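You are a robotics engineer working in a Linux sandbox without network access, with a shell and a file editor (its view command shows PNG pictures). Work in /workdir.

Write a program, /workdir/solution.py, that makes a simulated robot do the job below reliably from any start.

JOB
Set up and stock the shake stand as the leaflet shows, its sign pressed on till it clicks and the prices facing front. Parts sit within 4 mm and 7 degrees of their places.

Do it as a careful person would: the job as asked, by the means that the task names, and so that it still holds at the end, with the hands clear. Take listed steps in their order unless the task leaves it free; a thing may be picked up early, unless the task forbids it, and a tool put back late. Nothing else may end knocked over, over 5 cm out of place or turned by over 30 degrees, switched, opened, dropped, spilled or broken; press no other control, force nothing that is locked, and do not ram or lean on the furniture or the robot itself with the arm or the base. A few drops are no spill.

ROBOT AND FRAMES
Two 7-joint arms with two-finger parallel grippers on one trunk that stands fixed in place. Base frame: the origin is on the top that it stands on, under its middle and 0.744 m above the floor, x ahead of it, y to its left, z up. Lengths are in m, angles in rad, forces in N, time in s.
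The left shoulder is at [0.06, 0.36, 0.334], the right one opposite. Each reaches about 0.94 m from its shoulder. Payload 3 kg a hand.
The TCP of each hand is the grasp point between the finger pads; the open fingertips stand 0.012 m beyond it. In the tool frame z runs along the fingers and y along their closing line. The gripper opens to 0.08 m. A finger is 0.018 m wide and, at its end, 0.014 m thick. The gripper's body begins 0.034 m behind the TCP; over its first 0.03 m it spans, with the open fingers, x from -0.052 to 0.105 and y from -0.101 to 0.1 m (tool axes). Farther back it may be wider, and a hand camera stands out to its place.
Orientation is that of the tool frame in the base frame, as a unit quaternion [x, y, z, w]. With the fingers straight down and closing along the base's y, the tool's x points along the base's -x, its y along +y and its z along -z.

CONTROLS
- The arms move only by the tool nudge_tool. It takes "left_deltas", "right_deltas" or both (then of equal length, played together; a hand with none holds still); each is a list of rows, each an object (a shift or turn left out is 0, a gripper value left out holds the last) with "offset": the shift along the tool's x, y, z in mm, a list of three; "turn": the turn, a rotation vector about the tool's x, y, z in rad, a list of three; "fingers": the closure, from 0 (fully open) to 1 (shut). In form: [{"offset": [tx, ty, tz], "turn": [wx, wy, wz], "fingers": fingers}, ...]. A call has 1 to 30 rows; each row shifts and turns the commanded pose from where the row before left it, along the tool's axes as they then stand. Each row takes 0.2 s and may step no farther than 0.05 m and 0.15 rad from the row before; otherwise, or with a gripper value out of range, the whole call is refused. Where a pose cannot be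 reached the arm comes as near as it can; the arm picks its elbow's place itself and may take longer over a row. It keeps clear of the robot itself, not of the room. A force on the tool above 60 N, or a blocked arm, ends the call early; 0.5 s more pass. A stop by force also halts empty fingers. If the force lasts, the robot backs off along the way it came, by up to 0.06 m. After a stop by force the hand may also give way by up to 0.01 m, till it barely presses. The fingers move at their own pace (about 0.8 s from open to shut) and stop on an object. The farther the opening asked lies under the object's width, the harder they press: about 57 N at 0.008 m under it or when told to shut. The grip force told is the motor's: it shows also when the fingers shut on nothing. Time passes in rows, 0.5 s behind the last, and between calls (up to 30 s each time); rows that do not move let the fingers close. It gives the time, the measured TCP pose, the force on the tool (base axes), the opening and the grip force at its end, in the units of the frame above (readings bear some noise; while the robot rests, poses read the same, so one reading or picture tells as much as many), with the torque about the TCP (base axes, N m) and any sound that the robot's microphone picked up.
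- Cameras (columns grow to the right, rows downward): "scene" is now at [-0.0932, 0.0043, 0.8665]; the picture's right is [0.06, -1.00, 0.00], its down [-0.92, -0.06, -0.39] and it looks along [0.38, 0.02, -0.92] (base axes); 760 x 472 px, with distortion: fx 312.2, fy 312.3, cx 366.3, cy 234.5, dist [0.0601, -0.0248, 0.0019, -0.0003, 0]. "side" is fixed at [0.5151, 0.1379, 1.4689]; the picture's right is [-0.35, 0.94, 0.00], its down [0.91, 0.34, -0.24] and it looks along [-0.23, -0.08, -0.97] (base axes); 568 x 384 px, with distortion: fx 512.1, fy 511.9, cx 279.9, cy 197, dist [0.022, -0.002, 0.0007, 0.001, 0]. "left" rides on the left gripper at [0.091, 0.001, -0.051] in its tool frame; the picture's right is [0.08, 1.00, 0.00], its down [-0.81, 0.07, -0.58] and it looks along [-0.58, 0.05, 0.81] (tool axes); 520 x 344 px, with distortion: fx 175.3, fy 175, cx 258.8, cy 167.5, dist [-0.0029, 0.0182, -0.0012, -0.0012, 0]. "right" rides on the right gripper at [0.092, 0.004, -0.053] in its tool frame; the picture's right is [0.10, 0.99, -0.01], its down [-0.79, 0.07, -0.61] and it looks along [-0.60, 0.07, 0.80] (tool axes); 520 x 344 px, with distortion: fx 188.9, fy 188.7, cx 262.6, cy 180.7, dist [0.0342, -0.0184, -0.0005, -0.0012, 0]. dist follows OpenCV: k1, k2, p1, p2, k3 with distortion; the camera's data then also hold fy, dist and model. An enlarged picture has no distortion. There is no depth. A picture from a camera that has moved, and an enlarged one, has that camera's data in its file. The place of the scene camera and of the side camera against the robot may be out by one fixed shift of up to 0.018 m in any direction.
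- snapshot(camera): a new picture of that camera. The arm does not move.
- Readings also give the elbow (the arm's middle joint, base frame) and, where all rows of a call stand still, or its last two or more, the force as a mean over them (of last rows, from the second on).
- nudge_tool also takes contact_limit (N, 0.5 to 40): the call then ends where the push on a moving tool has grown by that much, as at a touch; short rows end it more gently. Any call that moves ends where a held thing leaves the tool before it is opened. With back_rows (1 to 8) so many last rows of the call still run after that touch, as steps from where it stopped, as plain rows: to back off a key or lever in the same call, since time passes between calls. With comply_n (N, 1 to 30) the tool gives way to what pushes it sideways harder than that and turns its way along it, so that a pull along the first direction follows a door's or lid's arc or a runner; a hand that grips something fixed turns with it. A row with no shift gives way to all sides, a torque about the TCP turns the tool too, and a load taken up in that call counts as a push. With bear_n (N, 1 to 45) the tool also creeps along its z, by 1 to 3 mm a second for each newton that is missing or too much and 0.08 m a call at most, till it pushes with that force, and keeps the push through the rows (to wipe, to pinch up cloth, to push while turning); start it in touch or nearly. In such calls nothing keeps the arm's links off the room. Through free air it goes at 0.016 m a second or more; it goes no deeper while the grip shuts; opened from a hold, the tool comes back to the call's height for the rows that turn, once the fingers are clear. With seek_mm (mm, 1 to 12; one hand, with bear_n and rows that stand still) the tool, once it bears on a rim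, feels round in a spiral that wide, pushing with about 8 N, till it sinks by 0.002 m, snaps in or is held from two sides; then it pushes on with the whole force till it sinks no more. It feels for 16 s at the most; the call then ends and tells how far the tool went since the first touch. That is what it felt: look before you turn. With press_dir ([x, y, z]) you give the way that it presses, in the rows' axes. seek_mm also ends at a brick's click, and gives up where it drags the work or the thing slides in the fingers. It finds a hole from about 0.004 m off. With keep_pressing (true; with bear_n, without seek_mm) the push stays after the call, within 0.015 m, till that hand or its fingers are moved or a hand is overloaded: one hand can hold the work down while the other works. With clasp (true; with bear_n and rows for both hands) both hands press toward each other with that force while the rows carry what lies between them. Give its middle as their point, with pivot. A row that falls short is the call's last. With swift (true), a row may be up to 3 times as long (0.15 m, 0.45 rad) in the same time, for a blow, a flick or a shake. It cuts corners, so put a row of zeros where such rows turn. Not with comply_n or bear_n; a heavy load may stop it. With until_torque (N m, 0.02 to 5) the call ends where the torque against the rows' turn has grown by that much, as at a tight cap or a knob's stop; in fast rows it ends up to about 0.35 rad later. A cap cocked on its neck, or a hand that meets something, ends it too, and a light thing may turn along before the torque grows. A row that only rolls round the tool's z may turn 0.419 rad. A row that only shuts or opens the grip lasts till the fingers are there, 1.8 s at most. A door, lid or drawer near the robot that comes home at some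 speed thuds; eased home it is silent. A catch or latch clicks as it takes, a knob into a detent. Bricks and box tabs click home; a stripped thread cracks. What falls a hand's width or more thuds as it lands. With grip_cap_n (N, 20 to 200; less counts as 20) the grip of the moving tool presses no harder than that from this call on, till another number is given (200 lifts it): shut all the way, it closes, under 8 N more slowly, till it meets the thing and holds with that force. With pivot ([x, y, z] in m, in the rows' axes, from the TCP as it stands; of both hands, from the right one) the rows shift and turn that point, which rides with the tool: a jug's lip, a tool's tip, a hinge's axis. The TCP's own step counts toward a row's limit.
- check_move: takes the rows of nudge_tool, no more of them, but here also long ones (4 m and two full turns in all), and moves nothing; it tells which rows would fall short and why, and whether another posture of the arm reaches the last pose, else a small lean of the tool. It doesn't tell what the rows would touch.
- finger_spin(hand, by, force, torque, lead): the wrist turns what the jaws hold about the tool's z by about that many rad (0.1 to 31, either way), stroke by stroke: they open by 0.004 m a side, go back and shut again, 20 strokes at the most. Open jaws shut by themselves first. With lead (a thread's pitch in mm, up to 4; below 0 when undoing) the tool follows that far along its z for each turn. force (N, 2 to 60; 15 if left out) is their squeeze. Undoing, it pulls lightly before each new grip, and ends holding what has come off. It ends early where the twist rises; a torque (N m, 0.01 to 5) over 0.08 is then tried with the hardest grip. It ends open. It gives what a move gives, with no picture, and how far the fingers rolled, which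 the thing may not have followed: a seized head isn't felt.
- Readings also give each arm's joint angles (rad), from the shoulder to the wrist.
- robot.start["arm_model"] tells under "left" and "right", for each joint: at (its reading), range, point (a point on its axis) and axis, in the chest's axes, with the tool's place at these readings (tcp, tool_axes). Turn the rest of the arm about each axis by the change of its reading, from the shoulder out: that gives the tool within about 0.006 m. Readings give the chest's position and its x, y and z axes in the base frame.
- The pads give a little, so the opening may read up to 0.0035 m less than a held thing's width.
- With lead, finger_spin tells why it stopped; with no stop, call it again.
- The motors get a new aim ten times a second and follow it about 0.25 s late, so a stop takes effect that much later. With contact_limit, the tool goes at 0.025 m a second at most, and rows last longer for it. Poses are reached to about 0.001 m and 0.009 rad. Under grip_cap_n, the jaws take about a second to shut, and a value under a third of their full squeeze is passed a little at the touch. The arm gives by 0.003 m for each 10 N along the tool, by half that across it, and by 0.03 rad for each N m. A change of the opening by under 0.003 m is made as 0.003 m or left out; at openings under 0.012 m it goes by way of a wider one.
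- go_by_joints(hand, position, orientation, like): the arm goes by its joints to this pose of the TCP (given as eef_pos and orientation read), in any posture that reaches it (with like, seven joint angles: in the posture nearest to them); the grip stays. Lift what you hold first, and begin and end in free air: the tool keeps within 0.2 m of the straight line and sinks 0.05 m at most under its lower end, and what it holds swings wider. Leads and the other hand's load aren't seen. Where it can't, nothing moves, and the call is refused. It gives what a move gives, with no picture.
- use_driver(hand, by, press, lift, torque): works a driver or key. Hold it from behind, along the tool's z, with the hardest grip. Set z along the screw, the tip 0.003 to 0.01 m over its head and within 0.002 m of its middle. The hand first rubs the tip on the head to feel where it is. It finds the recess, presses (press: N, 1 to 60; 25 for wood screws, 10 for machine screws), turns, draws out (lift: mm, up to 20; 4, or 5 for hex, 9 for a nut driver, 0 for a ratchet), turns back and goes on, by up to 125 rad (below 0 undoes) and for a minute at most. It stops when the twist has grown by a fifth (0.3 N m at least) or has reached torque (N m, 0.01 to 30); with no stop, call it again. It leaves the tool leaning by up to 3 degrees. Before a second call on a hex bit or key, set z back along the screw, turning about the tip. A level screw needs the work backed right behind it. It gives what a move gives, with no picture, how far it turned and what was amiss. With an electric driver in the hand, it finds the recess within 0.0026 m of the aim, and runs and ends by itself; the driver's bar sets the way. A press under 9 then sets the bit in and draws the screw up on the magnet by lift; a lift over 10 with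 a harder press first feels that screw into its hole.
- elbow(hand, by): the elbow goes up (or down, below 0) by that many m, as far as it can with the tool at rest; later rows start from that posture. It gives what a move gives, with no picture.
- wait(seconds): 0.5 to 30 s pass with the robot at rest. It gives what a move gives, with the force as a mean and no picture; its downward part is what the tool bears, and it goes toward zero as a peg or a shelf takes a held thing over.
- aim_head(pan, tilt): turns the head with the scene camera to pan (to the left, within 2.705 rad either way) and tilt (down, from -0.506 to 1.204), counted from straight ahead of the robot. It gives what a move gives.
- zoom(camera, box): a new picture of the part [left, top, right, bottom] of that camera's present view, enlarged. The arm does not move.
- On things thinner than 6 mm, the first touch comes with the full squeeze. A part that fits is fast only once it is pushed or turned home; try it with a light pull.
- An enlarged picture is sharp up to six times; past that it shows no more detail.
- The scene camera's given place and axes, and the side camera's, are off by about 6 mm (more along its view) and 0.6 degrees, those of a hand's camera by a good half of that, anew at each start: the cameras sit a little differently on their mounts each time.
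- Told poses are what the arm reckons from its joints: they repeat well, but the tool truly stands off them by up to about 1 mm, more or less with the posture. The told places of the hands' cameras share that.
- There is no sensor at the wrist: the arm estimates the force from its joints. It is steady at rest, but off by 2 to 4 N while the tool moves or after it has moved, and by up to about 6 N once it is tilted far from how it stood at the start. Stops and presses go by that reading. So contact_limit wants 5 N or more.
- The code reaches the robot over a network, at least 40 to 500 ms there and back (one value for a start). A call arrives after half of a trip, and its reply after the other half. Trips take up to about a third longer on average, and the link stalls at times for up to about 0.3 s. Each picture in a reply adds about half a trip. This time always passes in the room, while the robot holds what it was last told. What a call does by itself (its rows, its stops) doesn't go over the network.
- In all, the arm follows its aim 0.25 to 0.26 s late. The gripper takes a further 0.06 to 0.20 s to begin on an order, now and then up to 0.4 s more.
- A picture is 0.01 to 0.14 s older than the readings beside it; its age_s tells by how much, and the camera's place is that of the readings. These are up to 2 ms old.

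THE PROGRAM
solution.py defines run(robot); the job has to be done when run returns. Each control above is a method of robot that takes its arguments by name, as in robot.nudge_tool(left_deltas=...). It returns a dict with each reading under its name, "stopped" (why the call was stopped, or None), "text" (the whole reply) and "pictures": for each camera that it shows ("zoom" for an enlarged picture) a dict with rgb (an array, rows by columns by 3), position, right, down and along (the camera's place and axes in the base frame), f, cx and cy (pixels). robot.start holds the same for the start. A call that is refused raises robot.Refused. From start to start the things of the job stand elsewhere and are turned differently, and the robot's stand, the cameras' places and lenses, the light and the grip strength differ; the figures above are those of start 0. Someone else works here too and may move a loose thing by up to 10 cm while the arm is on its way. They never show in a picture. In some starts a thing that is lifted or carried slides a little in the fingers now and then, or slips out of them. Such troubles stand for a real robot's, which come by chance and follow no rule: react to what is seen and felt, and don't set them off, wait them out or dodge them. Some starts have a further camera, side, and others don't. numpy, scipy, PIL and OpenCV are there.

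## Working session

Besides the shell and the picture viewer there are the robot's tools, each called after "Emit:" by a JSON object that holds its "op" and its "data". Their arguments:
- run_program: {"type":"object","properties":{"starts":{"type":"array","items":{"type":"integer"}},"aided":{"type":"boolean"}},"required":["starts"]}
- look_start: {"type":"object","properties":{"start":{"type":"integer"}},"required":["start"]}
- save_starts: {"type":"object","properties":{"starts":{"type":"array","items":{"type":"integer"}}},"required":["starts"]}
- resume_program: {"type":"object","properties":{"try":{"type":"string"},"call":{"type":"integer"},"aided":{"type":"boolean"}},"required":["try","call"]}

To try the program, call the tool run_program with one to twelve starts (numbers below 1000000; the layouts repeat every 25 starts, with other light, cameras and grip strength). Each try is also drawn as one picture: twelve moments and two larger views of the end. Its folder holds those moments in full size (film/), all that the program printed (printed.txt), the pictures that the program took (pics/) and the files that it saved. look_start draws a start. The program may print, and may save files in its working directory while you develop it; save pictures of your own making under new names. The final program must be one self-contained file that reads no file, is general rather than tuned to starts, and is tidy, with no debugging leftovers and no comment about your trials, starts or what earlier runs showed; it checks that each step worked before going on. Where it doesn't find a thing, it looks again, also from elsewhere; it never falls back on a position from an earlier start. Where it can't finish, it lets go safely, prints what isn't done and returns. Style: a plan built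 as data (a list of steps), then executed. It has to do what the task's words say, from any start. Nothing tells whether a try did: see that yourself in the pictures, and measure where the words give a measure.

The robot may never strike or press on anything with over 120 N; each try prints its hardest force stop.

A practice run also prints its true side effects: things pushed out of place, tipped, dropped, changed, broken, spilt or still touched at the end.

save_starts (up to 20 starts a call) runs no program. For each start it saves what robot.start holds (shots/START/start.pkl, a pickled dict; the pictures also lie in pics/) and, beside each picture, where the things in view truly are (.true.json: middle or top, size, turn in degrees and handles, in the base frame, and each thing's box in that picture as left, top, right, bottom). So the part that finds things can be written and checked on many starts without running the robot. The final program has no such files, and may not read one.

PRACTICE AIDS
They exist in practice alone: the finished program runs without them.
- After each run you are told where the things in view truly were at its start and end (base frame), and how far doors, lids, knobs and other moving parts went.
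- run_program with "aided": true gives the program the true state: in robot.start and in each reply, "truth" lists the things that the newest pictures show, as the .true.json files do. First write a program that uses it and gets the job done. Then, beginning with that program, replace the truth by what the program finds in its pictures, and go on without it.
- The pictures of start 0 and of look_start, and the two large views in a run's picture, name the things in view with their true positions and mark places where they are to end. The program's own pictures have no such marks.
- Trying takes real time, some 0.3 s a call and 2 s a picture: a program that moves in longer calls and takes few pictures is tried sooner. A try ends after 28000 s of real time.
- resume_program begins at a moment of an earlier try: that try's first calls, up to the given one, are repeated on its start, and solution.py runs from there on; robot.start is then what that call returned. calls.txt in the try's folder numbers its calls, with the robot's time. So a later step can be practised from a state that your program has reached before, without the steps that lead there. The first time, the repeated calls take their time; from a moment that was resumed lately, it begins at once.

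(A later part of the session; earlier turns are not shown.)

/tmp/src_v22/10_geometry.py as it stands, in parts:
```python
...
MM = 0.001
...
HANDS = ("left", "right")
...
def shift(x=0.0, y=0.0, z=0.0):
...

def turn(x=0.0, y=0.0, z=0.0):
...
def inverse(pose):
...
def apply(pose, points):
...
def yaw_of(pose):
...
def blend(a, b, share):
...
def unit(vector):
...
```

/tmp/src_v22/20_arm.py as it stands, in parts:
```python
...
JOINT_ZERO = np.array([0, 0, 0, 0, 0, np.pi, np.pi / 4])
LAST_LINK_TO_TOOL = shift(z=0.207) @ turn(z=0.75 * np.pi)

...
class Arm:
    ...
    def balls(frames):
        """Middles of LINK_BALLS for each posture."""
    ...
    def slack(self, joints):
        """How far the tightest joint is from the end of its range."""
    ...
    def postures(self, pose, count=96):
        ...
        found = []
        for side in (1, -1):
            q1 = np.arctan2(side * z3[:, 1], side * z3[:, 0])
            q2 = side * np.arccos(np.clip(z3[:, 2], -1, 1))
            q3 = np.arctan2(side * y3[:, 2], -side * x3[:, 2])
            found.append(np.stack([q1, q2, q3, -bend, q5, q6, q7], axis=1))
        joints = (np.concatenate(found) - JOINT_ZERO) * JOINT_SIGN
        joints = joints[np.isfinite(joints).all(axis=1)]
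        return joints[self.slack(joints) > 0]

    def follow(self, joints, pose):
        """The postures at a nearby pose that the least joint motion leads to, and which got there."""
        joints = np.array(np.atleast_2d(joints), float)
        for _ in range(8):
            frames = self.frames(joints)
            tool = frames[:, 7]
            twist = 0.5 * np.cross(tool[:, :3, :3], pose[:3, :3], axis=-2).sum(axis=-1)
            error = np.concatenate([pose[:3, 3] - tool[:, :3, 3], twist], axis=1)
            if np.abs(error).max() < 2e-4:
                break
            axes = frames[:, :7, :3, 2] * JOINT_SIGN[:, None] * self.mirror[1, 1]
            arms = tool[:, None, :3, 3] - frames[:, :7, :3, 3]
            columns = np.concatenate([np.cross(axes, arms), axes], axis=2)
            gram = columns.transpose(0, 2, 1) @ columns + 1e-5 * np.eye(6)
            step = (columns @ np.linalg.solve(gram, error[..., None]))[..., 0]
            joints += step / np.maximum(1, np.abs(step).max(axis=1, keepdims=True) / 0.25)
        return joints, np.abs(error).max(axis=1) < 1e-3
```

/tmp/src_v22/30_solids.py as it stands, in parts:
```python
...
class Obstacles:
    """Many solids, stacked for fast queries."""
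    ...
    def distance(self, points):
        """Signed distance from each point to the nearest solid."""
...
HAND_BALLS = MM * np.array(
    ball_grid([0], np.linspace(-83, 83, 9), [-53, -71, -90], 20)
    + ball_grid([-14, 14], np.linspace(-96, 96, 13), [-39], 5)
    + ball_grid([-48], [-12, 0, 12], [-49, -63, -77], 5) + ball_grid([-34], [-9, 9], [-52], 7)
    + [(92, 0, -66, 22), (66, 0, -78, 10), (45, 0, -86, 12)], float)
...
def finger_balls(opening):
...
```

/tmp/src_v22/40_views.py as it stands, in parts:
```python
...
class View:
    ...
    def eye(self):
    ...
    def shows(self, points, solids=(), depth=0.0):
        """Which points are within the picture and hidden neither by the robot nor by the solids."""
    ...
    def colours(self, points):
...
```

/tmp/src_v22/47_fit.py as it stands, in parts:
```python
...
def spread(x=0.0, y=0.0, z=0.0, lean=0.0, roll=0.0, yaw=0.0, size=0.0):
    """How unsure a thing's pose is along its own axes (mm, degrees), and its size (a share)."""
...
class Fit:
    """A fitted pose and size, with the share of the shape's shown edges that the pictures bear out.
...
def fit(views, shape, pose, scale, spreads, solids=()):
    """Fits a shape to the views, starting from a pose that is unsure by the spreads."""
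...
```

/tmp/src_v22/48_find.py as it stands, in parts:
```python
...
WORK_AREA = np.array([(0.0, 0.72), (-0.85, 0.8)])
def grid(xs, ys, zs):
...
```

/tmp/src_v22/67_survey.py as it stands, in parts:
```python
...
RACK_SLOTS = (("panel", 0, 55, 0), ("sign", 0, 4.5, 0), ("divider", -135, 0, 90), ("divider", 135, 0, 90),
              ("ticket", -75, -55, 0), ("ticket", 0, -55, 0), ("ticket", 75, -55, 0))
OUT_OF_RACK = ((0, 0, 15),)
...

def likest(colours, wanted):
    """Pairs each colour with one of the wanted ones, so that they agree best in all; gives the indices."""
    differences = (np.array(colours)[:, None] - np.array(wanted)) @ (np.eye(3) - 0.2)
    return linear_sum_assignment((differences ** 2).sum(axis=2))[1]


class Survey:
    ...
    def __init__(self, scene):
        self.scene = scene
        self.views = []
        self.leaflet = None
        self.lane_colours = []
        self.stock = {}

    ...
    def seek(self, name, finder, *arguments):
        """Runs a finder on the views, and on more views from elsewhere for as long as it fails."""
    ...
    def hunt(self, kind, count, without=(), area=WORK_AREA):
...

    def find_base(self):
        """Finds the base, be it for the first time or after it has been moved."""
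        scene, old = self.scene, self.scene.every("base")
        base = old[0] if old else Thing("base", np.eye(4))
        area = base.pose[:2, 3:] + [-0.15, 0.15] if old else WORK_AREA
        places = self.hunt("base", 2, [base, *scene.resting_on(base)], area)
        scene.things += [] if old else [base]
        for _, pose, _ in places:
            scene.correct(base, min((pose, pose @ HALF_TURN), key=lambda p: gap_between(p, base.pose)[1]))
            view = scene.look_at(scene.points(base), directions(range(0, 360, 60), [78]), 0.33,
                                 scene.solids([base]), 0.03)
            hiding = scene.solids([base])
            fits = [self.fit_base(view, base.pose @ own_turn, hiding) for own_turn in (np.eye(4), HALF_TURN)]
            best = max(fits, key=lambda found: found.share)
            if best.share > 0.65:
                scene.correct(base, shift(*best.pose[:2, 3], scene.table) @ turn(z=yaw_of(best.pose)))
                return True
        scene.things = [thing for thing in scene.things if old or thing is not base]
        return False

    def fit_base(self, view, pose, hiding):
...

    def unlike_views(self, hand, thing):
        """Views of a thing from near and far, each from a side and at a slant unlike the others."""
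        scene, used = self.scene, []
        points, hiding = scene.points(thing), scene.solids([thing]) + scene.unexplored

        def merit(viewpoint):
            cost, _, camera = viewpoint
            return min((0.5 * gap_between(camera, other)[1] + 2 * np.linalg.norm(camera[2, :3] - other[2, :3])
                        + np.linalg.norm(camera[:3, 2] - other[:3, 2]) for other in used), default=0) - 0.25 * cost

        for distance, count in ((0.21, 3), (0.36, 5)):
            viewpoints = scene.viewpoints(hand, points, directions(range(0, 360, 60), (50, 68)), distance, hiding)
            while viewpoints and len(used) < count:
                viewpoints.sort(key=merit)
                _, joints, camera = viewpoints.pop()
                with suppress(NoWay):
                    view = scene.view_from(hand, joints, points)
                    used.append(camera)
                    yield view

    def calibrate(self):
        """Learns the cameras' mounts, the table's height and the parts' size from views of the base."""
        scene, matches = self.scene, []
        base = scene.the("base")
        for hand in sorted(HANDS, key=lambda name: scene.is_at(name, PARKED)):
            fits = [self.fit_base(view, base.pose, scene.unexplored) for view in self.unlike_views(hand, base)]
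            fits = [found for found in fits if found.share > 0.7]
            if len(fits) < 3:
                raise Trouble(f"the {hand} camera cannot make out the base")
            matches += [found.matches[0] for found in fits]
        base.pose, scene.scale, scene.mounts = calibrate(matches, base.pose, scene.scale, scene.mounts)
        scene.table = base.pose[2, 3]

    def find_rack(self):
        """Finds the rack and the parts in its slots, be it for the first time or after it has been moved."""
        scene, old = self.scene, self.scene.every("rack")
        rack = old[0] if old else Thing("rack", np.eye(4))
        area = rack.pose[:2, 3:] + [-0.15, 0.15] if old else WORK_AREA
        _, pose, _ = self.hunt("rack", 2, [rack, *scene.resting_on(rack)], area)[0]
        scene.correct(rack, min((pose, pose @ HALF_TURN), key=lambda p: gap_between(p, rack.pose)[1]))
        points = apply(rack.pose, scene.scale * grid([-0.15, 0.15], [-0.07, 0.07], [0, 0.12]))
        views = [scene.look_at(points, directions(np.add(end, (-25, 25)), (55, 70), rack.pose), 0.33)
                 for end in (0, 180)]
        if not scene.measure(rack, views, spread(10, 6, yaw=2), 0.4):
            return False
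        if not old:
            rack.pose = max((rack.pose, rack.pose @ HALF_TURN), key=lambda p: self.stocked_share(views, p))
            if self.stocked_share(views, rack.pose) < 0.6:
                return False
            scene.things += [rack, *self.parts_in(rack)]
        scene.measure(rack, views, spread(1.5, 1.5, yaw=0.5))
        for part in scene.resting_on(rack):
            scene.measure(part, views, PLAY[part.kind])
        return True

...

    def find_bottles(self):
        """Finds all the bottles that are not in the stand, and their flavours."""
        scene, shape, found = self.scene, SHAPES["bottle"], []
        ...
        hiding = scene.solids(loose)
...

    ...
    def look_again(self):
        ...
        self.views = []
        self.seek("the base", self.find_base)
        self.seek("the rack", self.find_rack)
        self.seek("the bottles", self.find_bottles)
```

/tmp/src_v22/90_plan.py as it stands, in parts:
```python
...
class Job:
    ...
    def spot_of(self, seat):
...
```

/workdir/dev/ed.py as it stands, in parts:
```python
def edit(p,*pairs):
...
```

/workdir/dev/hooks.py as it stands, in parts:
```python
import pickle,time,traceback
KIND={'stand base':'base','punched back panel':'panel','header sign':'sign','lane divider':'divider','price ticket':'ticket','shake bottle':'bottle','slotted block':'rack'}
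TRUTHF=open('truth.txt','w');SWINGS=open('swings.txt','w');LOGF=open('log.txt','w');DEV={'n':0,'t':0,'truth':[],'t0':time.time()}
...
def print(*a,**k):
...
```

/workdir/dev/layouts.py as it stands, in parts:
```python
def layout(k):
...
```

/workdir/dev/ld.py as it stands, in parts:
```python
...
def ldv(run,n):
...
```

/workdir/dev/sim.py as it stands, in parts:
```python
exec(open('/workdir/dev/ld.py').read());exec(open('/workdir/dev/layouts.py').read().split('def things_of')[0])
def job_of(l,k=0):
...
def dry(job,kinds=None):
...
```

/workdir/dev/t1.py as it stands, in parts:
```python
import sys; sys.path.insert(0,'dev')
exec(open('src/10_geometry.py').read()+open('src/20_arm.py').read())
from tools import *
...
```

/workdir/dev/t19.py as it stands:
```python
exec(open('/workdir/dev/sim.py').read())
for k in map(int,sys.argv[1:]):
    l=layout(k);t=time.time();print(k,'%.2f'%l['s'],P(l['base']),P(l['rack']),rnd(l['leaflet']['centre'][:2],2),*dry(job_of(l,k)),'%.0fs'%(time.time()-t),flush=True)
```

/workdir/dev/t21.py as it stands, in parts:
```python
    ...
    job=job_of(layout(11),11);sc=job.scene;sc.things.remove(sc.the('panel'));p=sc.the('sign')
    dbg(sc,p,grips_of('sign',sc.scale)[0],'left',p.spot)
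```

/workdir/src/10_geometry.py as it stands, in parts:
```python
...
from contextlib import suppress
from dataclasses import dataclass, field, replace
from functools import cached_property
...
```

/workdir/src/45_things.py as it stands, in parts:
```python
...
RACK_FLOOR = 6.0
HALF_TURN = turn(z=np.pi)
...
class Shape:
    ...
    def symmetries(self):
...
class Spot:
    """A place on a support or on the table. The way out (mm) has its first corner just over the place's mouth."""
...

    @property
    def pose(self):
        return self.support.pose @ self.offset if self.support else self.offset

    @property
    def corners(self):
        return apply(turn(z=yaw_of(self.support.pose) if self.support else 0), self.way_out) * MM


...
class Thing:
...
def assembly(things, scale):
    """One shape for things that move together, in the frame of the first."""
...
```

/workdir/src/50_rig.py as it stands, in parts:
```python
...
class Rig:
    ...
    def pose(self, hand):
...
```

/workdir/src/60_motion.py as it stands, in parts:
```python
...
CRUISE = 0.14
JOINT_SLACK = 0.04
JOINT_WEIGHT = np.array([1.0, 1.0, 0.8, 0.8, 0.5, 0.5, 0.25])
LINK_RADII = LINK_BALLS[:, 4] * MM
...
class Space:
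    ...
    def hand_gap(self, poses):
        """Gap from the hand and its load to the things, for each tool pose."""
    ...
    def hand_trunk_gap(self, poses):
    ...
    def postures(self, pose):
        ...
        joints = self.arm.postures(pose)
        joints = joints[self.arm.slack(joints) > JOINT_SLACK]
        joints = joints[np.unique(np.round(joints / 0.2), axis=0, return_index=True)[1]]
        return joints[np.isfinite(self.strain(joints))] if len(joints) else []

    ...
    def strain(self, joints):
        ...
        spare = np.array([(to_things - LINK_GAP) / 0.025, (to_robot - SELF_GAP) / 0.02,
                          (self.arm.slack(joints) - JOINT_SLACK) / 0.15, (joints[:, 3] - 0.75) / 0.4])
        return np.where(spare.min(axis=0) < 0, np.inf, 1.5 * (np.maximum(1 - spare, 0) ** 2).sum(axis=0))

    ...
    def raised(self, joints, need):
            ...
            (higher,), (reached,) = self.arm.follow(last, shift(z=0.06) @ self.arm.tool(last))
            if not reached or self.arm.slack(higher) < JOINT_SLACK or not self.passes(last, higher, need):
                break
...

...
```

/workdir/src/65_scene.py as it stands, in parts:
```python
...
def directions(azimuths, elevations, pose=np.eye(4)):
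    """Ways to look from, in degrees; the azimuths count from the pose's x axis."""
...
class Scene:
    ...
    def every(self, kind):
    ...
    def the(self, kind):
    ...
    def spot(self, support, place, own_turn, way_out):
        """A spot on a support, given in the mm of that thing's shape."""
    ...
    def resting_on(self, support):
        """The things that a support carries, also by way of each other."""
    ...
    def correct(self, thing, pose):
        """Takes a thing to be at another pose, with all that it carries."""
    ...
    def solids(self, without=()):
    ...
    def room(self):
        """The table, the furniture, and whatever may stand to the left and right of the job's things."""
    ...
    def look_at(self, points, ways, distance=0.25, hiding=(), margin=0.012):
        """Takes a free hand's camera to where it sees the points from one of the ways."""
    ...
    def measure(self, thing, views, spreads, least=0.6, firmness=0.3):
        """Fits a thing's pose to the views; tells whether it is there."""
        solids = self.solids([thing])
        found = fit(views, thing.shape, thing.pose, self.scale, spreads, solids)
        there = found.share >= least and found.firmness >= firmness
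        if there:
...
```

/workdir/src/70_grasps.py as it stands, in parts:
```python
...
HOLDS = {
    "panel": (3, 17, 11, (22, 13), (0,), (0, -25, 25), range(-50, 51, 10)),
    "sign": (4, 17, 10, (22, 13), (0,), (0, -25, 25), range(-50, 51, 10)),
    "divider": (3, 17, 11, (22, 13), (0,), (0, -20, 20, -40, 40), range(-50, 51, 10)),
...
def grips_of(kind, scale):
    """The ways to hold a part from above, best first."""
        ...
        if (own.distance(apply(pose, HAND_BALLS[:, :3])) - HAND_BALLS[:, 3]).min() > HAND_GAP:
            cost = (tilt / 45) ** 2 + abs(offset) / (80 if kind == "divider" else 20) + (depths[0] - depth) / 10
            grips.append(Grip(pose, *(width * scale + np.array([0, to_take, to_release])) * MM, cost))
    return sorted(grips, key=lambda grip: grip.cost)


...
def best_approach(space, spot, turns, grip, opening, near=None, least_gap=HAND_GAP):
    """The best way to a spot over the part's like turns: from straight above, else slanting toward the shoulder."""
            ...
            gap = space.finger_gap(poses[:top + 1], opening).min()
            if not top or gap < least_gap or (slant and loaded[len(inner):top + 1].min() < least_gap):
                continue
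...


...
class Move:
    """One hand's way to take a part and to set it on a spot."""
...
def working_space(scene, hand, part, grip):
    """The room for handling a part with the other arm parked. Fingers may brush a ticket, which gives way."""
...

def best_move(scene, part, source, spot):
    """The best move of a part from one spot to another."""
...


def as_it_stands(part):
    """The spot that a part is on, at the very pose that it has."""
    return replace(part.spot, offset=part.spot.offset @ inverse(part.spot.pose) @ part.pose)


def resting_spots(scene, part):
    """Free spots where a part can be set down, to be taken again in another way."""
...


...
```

```bash
cd /workdir && python - <<'E'
exec(open('dev/ed.py').read())
edit('20_arm.py',('''        for _ in range(8):
            frames = self.frames(joints)''','''        free = np.ones(joints.shape, bool)
        for _ in range(10):
            frames = self.frames(joints)'''),
('''            columns = np.concatenate([np.cross(axes, arms), axes], axis=2)
''','''            columns = np.concatenate([np.cross(axes, arms), axes], axis=2) * free[..., None]
'''),
('''keepdims=True) / 0.25)
''','''keepdims=True) / 0.25)
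            within = np.clip(joints, self.low + JOINT_SLACK, self.high - JOINT_SLACK)
            joints, free = within, free & (within == joints)
'''),('LAST_LINK_TO_TOOL = shift','JOINT_SLACK = 0.04\nLAST_LINK_TO_TOOL = shift'),
('return joints[self.slack(joints) > 0]','return joints[self.slack(joints) > JOINT_SLACK]'))
edit('60_motion.py',('JOINT_SLACK = 0.04\n',''),('''        joints = joints[self.arm.slack(joints) > JOINT_SLACK]
''',''),
('''                          (self.arm.slack(joints) - JOINT_SLACK) / 0.15, (joints[:, 3] - 0.75) / 0.4])
        return np.where(spare.min(axis=0) < 0, np.inf, 1.5 * (np.maximum(1 - spare, 0) ** 2).sum(axis=0))''',
'''                          self.arm.slack(joints) / 0.17, (joints[:, 3] - 0.75) / 0.4])
        return np.where(spare.min(axis=0) < 0, np.inf, [1.5, 1.5, 4.5, 1.5] @ np.maximum(1 - spare, 0) ** 2)'''),
('self.arm.slack(higher) < JOINT_SLACK or','self.arm.slack(higher) < 2 * JOINT_SLACK or'))
E
python dev/t21.py | head -14; python - <<'E'
import sys;sys.argv=['x']
src=open('/workdir/dev/t21.py').read().replace("'left',p.spot","'right',p.spot")
exec(src)
print(job.rig.arms['left'].low,job.rig.arms['left'].high)
E
```

```text
tool x [0.1, 1.0, -0.0] z [-0.0, -0.0, -1.0] 19 finger gap [17.1]
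    0 0 True [0.17, 0.21, -0.22, 2.85, -2.69, -0.1, 0.93] strain [0.0] gaps [108.0, 78.0] hand [-6.0] trunk [23.0] fold [13.0]
    0 0.015 True [0.67, 0.11, -0.67, 2.85, -2.82, -0.22, 1.13] strain [2.6] gaps [136.0, 55.0] hand [17.0] trunk [23.0] fold [13.0]
    0 0.03 True [1.29, 0.09, -1.28, 2.86, -2.82, -0.27, 1.13] strain [3.5] gaps [150.0, 16.0] hand [32.0] trunk [23.0] fold [13.0]
    0 0.06 True [2.24, 0.15, -2.23, 2.87, -2.82, -0.39, 1.13] strain [3.4] gaps [170.0, 18.0] hand [46.0] trunk [23.0] fold [8.0]
    0 0.09 True [2.34, 0.29, -2.38, 2.87, -2.73, -0.52, 1.01] strain [inf] gaps [180.0, 7.0] hand [62.0] trunk [23.0] fold [-3.0]
    0 0.12 False [2.54, 0.29, -2.54, 2.86, -2.82, -0.54, 1.13] strain [inf] gaps [191.0, 8.0] hand [86.0] trunk [23.0] fold [-2.0]
    1.6 0 True [0.17, 0.21, -0.22, 2.85, -2.69, -0.1, 0.93] strain [0.0] gaps [108.0, 78.0] hand [-6.0] trunk [23.0] fold [13.0]
    1.6 0.015 True [0.59, 0.15, -0.58, 2.78, -2.8, -0.25, 1.12] strain [1.8] gaps [145.0, 73.0] hand [17.0] trunk [47.0] fold [37.0]
    1.6 0.03 True [0.73, 0.16, -0.7, 2.71, -2.82, -0.33, 1.17] strain [2.6] gaps [165.0, 81.0] hand [32.0] trunk [71.0] fold [61.0]
    1.6 0.06 True [0.88, 0.19, -0.84, 2.56, -2.82, -0.47, 1.2] strain [2.6] gaps [185.0, 110.0] hand [56.0] trunk [119.0] fold [100.0]
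    1.6 0.09 False [0.77, 0.24, -0.72, 2.44, -2.82, -0.54, 1.21] strain [2.6] gaps [190.0, 133.0] hand [101.0] trunk [167.0] fold [133.0]
    1.6 0.12 False [0.63, 0.29, -0.58, 2.35, -2.82, -0.54, 1.22] strain [2.6] gaps [184.0, 141.0] hand [80.0] trunk [215.0] fold [141.0]
    0 0 True [0.17, 0.2, -0.24, 2.85, -2.65, -0.1, 0.87] strain [0.0] gaps [108.0, 78.0] hand [-6.0] trunk [23.0] fold [13.0]
tool x [0.1, 1.0, -0.0] z [-0.0, -0.0, -1.0] 0 finger gap [17.1]
tool x [-0.1, -1.0, -0.0] z [0.0, 0.0, -1.0] 0 finger gap [17.1]
[-2.86234 -1.72788 -2.86234  0.10472 -2.86234 -0.57596 -3.64774] [2.86234 1.72788 2.86234 3.03687 2.86234 3.12414 2.07694]
```

```bash
cd /workdir && export OMP_NUM_THREADS=1 OPENBLAS_NUM_THREADS=1; (python dev/t19.py 3 4 7 > /tmp/a.txt 2>&1 & python dev/t19.py 8 9 11 > /tmp/b.txt 2>&1; wait); cat /tmp/a.txt /tmp/b.txt; cat > /tmp/q.py <<'E'
__name__='x'
exec(open('/workdir/dev/t21.py').read())
job=job_of(layout(8),8);sc=job.scene;dry(job,[])
for seat in list(job.filled)[-3:]:
    p=job.filled[seat];spot=job.spot_of(seat)
    for g in grips_of('ticket',sc.scale):
        tool=spot.pose@g.pose;balls=np.concatenate([HAND_BALLS,finger_balls(g.release)]);pts=apply(tool,balls[:,:3])
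        gaps={k:round(float((Obstacles(S).distance(pts)-balls[:,3]).min()/MM),1) for k,S in [('room',sc.room())]+[(k,[x for t in sc.every(k) for x in t.solids(sc.scale)]) for k in('base','bottle','divider')]}
        if min(gaps.values())>-3 and g.pose[1,2]>0: print(seat.name,round(g.pose[0,1]),round(g.pose[2,3]+0.007*g.pose[2,2],3),round(np.degrees(np.arcsin(g.pose[1,2]))),gaps)
E
python /tmp/q.py
```

```text
3 0.99 ([400.0, 125.0], 0) ([325.0, 402.0], -87) [0.63, -0.25] p:L0.9 s:L0.9 d:L0.9 d:R4.0 b:R0.7 b:L2.2 b:L1.1 b:L0.4 b:L0.5 b:L0.3 t:L1.7 t:L1.9 t:L1.5 36s
4 1.01 ([184.0, 41.0], -91) ([260.0, 367.0], -106) [0.63, -0.23] p:R1.1 s:L1.0 d:R1.8 d:L2.1 b:R1.0 b:R1.6 b:R1.3 b:L1.2 b:L0.7 b:L0.5 t:XXX t:XXX t:XXX 72s
7 1.06 ([289.0, 181.0], -88) ([241.0, 519.0], -82) [0.6, -0.16] p:L1.0 s:L0.9 d:L1.5 d:L3.3 b:R1.1 b:R1.2 b:L1.0 b:L2.2 b:L1.2 b:L0.8 t:L3.2 t:XXX t:L4.2 60s
8 0.96 ([372.0, 88.0], 111) ([273.0, 371.0], -89) [0.63, -0.13] p:R1.0 s:L0.9 d:L1.1 d:L1.3 b:R0.9 b:R2.2 b:R1.2 b:L0.8 b:L0.5 b:R0.5 t:L2.3 t:XXX t:L2.1 32s
9 0.97 ([281.0, 98.0], -125) ([307.0, 389.0], -89) [0.61, -0.27] p:R0.9 s:L0.9 d:R0.6 d:L1.7 b:R1.0 b:R2.5 b:R1.1 b:L0.8 b:R0.7 b:R0.4 t:L6.1 t:XXX t:L3.3 55s
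11 1.04 ([321.0, 10.0], -76) ([239.0, 336.0], -98) [0.67, -0.23] p:R3.2 s:XXX d:R0.9 d:L1.8 b:L0.7 b:L1.2 b:R0.7 b:L0.6 b:R1.1 b:L0.3 t:L2.9 t:R4.0 t:R2.4 89s
middle ticket -1 0.027 25 {'room': 34.0, 'base': 2.5, 'bottle': 1.9, 'divider': 4.8}
middle ticket -1 0.027 30 {'room': 30.1, 'base': 3.1, 'bottle': 8.2, 'divider': 4.9}
middle ticket -1 0.027 35 {'room': 24.1, 'base': 3.7, 'bottle': 14.5, 'divider': 5.0}
middle ticket 1 0.027 35 {'room': 24.1, 'base': 3.7, 'bottle': -0.2, 'divider': 5.0}
middle ticket -1 0.027 40 {'room': 15.9, 'base': 4.4, 'bottle': 18.3, 'divider': 5.1}
middle ticket 1 0.027 40 {'room': 15.9, 'base': 4.4, 'bottle': 3.1, 'divider': 5.1}
middle ticket -1 0.034 20 {'room': 41.2, 'base': 8.5, 'bottle': -1.3, 'divider': 4.8}
middle ticket -1 0.027 45 {'room': 6.7, 'base': 5.0, 'bottle': 18.5, 'divider': 5.3}
middle ticket 1 0.027 45 {'room': 7.8, 'base': 5.0, 'bottle': 8.6, 'divider': 5.3}
middle ticket -1 0.034 25 {'room': 37.5, 'base': 9.2, 'bottle': 4.8, 'divider': 4.8}
middle ticket 1 0.034 25 {'room': 37.5, 'base': 9.2, 'bottle': -0.7, 'divider': 4.8}
middle ticket -1 0.034 30 {'room': 33.6, 'base': 9.5, 'bottle': 11.1, 'divider': 4.9}
middle ticket 1 0.034 30 {'room': 33.6, 'base': 9.5, 'bottle': 3.5, 'divider': 4.9}
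middle ticket 1 0.027 50 {'room': -0.1, 'base': 5.5, 'bottle': 15.6, 'divider': 5.6}
middle ticket -1 0.034 35 {'room': 27.6, 'base': 9.4, 'bottle': 17.5, 'divider': 5.0}
middle ticket 1 0.034 35 {'room': 27.6, 'base': 9.4, 'bottle': 6.8, 'divider': 5.0}
middle ticket -1 0.034 40 {'room': 19.4, 'base': 9.4, 'bottle': 18.3, 'divider': 5.1}
middle ticket 1 0.034 40 {'room': 19.4, 'base': 9.4, 'bottle': 9.9, 'divider': 5.1}
middle ticket -1 0.034 45 {'room': 11.3, 'base': 9.4, 'bottle': 18.5, 'divider': 5.3}
middle ticket 1 0.034 45 {'room': 11.3, 'base': 9.4, 'bottle': 14.7, 'divider': 5.3}
middle ticket -1 0.034 50 {'room': 3.4, 'base': 9.4, 'bottle': 18.7, 'divider': 5.6}
middle ticket 1 0.034 50 {'room': 3.4, 'base': 9.4, 'bottle': 18.7, 'divider': 5.6}
left ticket 1 0.027 30 {'room': 2.9, 'base': 3.3, 'bottle': -2.1, 'divider': 5.3}
left ticket 1 0.034 25 {'room': 11.2, 'base': 9.4, 'bottle': 0.7, 'divider': 5.4}
left ticket 1 0.034 30 {'room': 6.3, 'base': 9.7, 'bottle': 4.9, 'divider': 5.5}
left ticket 1 0.034 35 {'room': -0.5, 'base': 9.6, 'bottle': 8.2, 'divider': 5.6}
right ticket -1 0.027 20 {'room': 34.8, 'base': 2.1, 'bottle': -2.2, 'divider': 5.3}
right ticket -1 0.027 25 {'room': 34.3, 'base': 2.7, 'bottle': 3.0, 'divider': 5.3}
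right ticket -1 0.027 30 {'room': 33.9, 'base': 3.3, 'bottle': 9.1, 'divider': 5.3}
right ticket 1 0.027 30 {'room': 33.9, 'base': 3.3, 'bottle': -2.1, 'divider': 5.3}
right ticket -1 0.027 35 {'room': 28.6, 'base': 4.0, 'bottle': 15.2, 'divider': 5.4}
right ticket 1 0.027 35 {'room': 33.5, 'base': 4.0, 'bottle': 1.2, 'divider': 5.4}
right ticket -1 0.027 40 {'room': 18.4, 'base': 4.7, 'bottle': 19.1, 'divider': 5.6}
right ticket 1 0.027 40 {'room': 33.2, 'base': 4.7, 'bottle': 4.7, 'divider': 5.6}
right ticket -1 0.034 20 {'room': 41.8, 'base': 8.8, 'bottle': -0.7, 'divider': 5.4}
right ticket -1 0.027 45 {'room': 8.2, 'base': 5.3, 'bottle': 19.3, 'divider': 5.8}
right ticket 1 0.027 45 {'room': 32.9, 'base': 5.3, 'bottle': 10.1, 'divider': 5.8}
right ticket -1 0.034 25 {'room': 41.3, 'base': 9.4, 'bottle': 5.3, 'divider': 5.4}
right ticket 1 0.034 25 {'room': 41.3, 'base': 9.4, 'bottle': 0.7, 'divider': 5.4}
right ticket -1 0.034 30 {'room': 40.9, 'base': 9.7, 'bottle': 11.5, 'divider': 5.5}
right ticket 1 0.034 30 {'room': 40.9, 'base': 9.7, 'bottle': 4.9, 'divider': 5.5}
right ticket -1 0.027 50 {'room': -1.9, 'base': 5.6, 'bottle': 19.6, 'divider': 6.1}
right ticket 1 0.027 50 {'room': 29.4, 'base': 5.6, 'bottle': 16.9, 'divider': 6.1}
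right ticket -1 0.034 35 {'room': 35.6, 'base': 9.6, 'bottle': 17.8, 'divider': 5.6}
right ticket 1 0.034 35 {'room': 40.5, 'base': 9.6, 'bottle': 8.2, 'divider': 5.6}
right ticket -1 0.034 40 {'room': 25.4, 'base': 9.6, 'bottle': 19.3, 'divider': 5.7}
right ticket 1 0.034 40 {'room': 40.2, 'base': 9.6, 'bottle': 11.5, 'divider': 5.7}
right ticket 1 0.027 55 {'room': 24.8, 'base': 5.5, 'bottle': 19.9, 'divider': 6.4}
right ticket -1 0.034 45 {'room': 15.2, 'base': 9.6, 'bottle': 19.5, 'divider': 5.9}
right ticket 1 0.034 45 {'room': 37.9, 'base': 9.6, 'bottle': 16.3, 'divider': 5.9}
right ticket 1 0.027 60 {'room': 21.2, 'base': 5.4, 'bottle': 20.2, 'divider': 6.8}
right ticket -1 0.034 50 {'room': 5.1, 'base': 9.7, 'bottle': 19.7, 'divider': 6.2}
right ticket 1 0.034 50 {'room': 32.3, 'base': 9.7, 'bottle': 19.7, 'divider': 6.2}
right ticket 1 0.027 65 {'room': 18.3, 'base': 5.4, 'bottle': 20.6, 'divider': 7.2}
right ticket 1 0.034 55 {'room': 27.4, 'base': 9.7, 'bottle': 20.0, 'divider': 6.5}
right ticket 1 0.027 70 {'room': 12.2, 'base': 5.4, 'bottle': 21.0, 'divider': 7.6}
right ticket 1 0.034 60 {'room': 23.4, 'base': 9.1, 'bottle': 20.3, 'divider': 6.9}
right ticket 1 0.034 65 {'room': 20.4, 'base': 8.4, 'bottle': 20.7, 'divider': 7.3}
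right ticket 1 0.034 70 {'room': 18.4, 'base': 7.8, 'bottle': 21.1, 'divider': 7.7}
```

```bash
cd /workdir && python - <<'E'
exec(open('dev/ed.py').read())
edit('10_geometry.py',('from dataclasses','from copy import copy, deepcopy\nfrom dataclasses'))
edit('45_things.py',('''    @property
    def corners(self):''','''    @property
    def ideal(self):
        """The pose that the spot has when its support stands just right."""
        return self.support.spot.ideal @ self.offset if self.support and self.support.spot else self.pose

    @property
    def corners(self):'''))
edit('70_grasps.py',('loaded[len(inner):top + 1].min() < least_gap','loaded[len(inner):top + 1].min() < 0'),
('''    "panel": (3, 17, 11,''','''    "base": (5.2, 17, 12, (18,), (90, -90), (-91.3, 91.3), range(-40, 41, 20)),
    "panel": (3, 20, 24,'''),('"sign": (4, 17, 10,','"sign": (4, 20, 24,'),
('''            cost = (tilt / 45) ** 2 + abs(offset) / (80 if kind == "divider" else 20) + (depths[0] - depth) / 10
''','''            cost = (tilt / 45) ** 2 + abs(offset) / (20 if kind in ("panel", "sign") else 80) + (depths[0] - depth) / 10
'''),
('''    return replace(part.spot, offset=part.spot.offset @ inverse(part.spot.pose) @ part.pose)''',
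'''    spot = part.spot or Spot(part.pose)
    return replace(spot, offset=spot.offset @ inverse(spot.pose) @ part.pose)'''),
('''def best_move(scene''','''def within_reach(scene, part, spot, cost=np.inf):
    """Whether a hand can hold a part on a spot at less than that cost."""
    return any(best_approach(working_space(scene, hand, part, grip), spot, part.shape.symmetries(), grip,
                             grip.release).cost < cost
               for grip in grips_of(part.kind, scene.scale) for hand in HANDS)


def best_move(scene'''),
('''def resting_spots''','''def best_shove(scene, part, spot):
    """The best move that shifts a part to a nearby spot without lifting it."""
    move = best_move(scene, part, as_it_stands(part), spot)
    if move and not spot.support:
        space = working_space(scene, move.hand, part, move.grip)
        poses = [shift(z=0.01) @ blend(part.pose, spot.pose, share) @ move.grip.pose for share in np.linspace(0, 1, 9)]
        gaps = np.minimum(space.hand_gap(poses), space.hand_trunk_gap(poses) - 0.03)
        if gaps.min() < min(0.008, gaps[0]):
            return Move()
    return move


def resting_spots'''))
edit('65_scene.py',('''        """Fits a thing's pose to the views; tells whether it is there."""
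        solids = self.solids([thing])
        found = fit(views, thing.shape, thing.pose, self.scale, spreads, solids)
''','''        """Fits a thing's pose to the views; tells whether it is there. Only the base is fitted without its load."""
        load = [thing] if thing.kind == "base" else [thing, *self.resting_on(thing)]
        solids = self.solids(load)
        found = fit(views, assembly(load, self.scale), thing.pose, self.scale, spreads, solids)
'''))
s=open('src/67_survey.py').read()
def cut(s,a,b,new):
    i=s.index(a);j=s.index(b,i) if b else len(s);return s[:i]+new+s[j:]
s=cut(s,'PLAY = ','\n\ndef likest','''PLAY = {"panel": spread(1.2, 0.8, 0.3, 2, 0, 0.3), "sign": spread(1.2, 0.5, 0.3, 0.2, 0, 0.2),
        "divider": spread(1.2, 0.7, 0.3, 0.4, 0, 0.4), "ticket": spread(1.2, 0.9, 0.3, 0.2, 0, 1),
        "bottle": spread(3, 3, 0.2), "base": spread(1, 1, yaw=0.4), "rack": spread(1.5, 1.5, yaw=0.5, size=0.003)}
UNSEEN = shift(0.3, 0, -1)
''')
s=cut(s,'    def find_base','    def unlike_views','''    def find_support(self, support):
        """Finds the base or the rack with all that it carries, for the first time or near where it last stood."""
        scene = self.scene
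        load = [support, *scene.resting_on(support)]
        shape, hiding = assembly(load, scene.scale), scene.solids(load)
        poses, area = [support.pose], support.pose[:2, 3:] + [-0.15, 0.15]
        if support.pose is UNSEEN:
            poses, area = [], WORK_AREA
        for pose in poses + [pose for _, pose, _ in self.hunt(support.kind, 2, load, area)]:
            points = apply(pose, np.concatenate([shape.edges[:, 0], apply(HALF_TURN, shape.edges[:, 0])]))
            view = scene.look_at(points, directions(range(0, 360, 60), [75]), 0.35, hiding, 0.03)
            best = max((self.fit_support(view, shape, pose @ own_turn, hiding) for own_turn in (np.eye(4), HALF_TURN)),
                       key=lambda found: found.share)
            if best.share > 0.66 and best.firmness > 0.55:
                scene.correct(support, shift(*best.pose[:2, 3], scene.table) @ turn(z=yaw_of(best.pose)))
                return True
        return False

    def fit_support(self, view, shape, pose, hiding):
        found, size = Fit(pose, self.scene.scale), self.size_spread
        for spreads in (spread(10, 8, yaw=3, size=size), spread(2, 2, 0, 8 * size, 8 * size, 1, size / 3)):
            found = fit([view], shape, found.pose, found.scale, spreads, hiding)
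        return found

''')
s=cut(s,'    def find_rack','    def find_bottles','''    def find_base(self):
        self.scene.things = [Thing("base", UNSEEN)]
        self.seek("the base", self.find_support, self.scene.the("base"))

    def find_rack(self):
        scene, rack = self.scene, Thing("rack", UNSEEN)
        scene.things = [scene.the("base"), rack]
        for kind, x, y, yaw in RACK_SLOTS:
            spot = scene.spot(rack, (x, y, RACK_FLOOR), turn(z=np.radians(yaw)), OUT_OF_RACK)
            scene.things.append(Thing(kind, spot.pose, spot))
        self.seek("the rack", self.find_support, rack)

''')
s=s.replace('self.fit_base(view, base.pose, scene.unexplored) for view in self.unlike_views(hand, base)]','self.fit_support(view, base.shape, base.pose, scene.unexplored)\n                    for view in self.unlike_views(hand, base)]')
s=s.replace('        scene.table = base.pose[2, 3]\n','        scene.table, self.size_spread = base.pose[2, 3], 0.004\n').replace('        self.leaflet = None\n','        self.size_spread = 0.05\n        self.leaflet = None\n')
s=s.replace('''        self.seek("the base", self.find_base)
        self.seek("the rack", self.find_rack)
''','''        for kind in ("base", "rack"):
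            self.seek(f"the {kind}", self.find_support, self.scene.the(kind))
''')
open('src/67_survey.py','w').write(s)
E
cat > dev/t22.py <<'E'
exec(open('/workdir/dev/ld.py').read())
# print measure on ticket faces, in all saved views
R=[]
for run in sorted(glob.glob('runs/022_*')):
    for f in sorted(glob.glob(run+'/p*.pkl')):
        v=ldv(run,int(f[-7:-4]));s=v.d['scale']
        for t in v.d['truth']:
            if t['name']!='price ticket' or 'size' not in t or t['tilt']: continue
            Pz=shift(*t['centre'])@turn(z=np.radians(t['yaw']))@shift(z=-.021*s);e=apply(inverse(Pz),v.eye);side=np.sign(e[1])
            res=v.focal[0]/np.linalg.norm(e)/1000;c=abs(unit(e)[1])
            pts=apply(Pz@shift(y=2*MM*side),s*MM*grid(np.linspace(-18,18,37),[0],np.linspace(15,37,12)))
            sh=v.shows(pts,[x for q in v.things if q.kind!='ticket' for x in q.solids(s)])
            if res<1.2 or c<0.3 or sh.mean()<0.95 or len(v.things)<5: continue
            L=np.log(cv2.GaussianBlur(v.colours(pts.reshape(37,12,3)),(3,3),0).mean(axis=2)+8)
            R.append((side,round(res,1),round(c,1),round(float(np.abs(L[2:]-L[:-2]).mean()),3)))
for sd in(-1,1): print(sd,sorted([r[1:][::-1] for r in R if r[0]==sd])[::2].__repr__().replace('np.float64',''))
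E
python dev/t22.py
```

```text
-1 [(0.095, (0.7), (2.3)), (0.097, (0.7), (2.3)), (0.099, (0.7), (2.3)), (0.109, (0.4), (1.2)), (0.121, (0.5), (2.4)), (0.134, (0.7), (1.7)), (0.136, (0.8), (1.4)), (0.14, (0.3), (1.5)), (0.143, (0.4), (1.7)), (0.145, (0.8), (5.2)), (0.199, (0.9), (1.3)), (0.205, (0.5), (2.4)), (0.212, (0.9), (4.5)), (0.215, (0.8), (5.0)), (0.248, (0.7), (5.3)), (0.27, (0.8), (5.3)), (0.272, (0.7), (5.3))]
1 [(0.006, (0.4), (2.2)), (0.01, (0.5), (2.4))]
```

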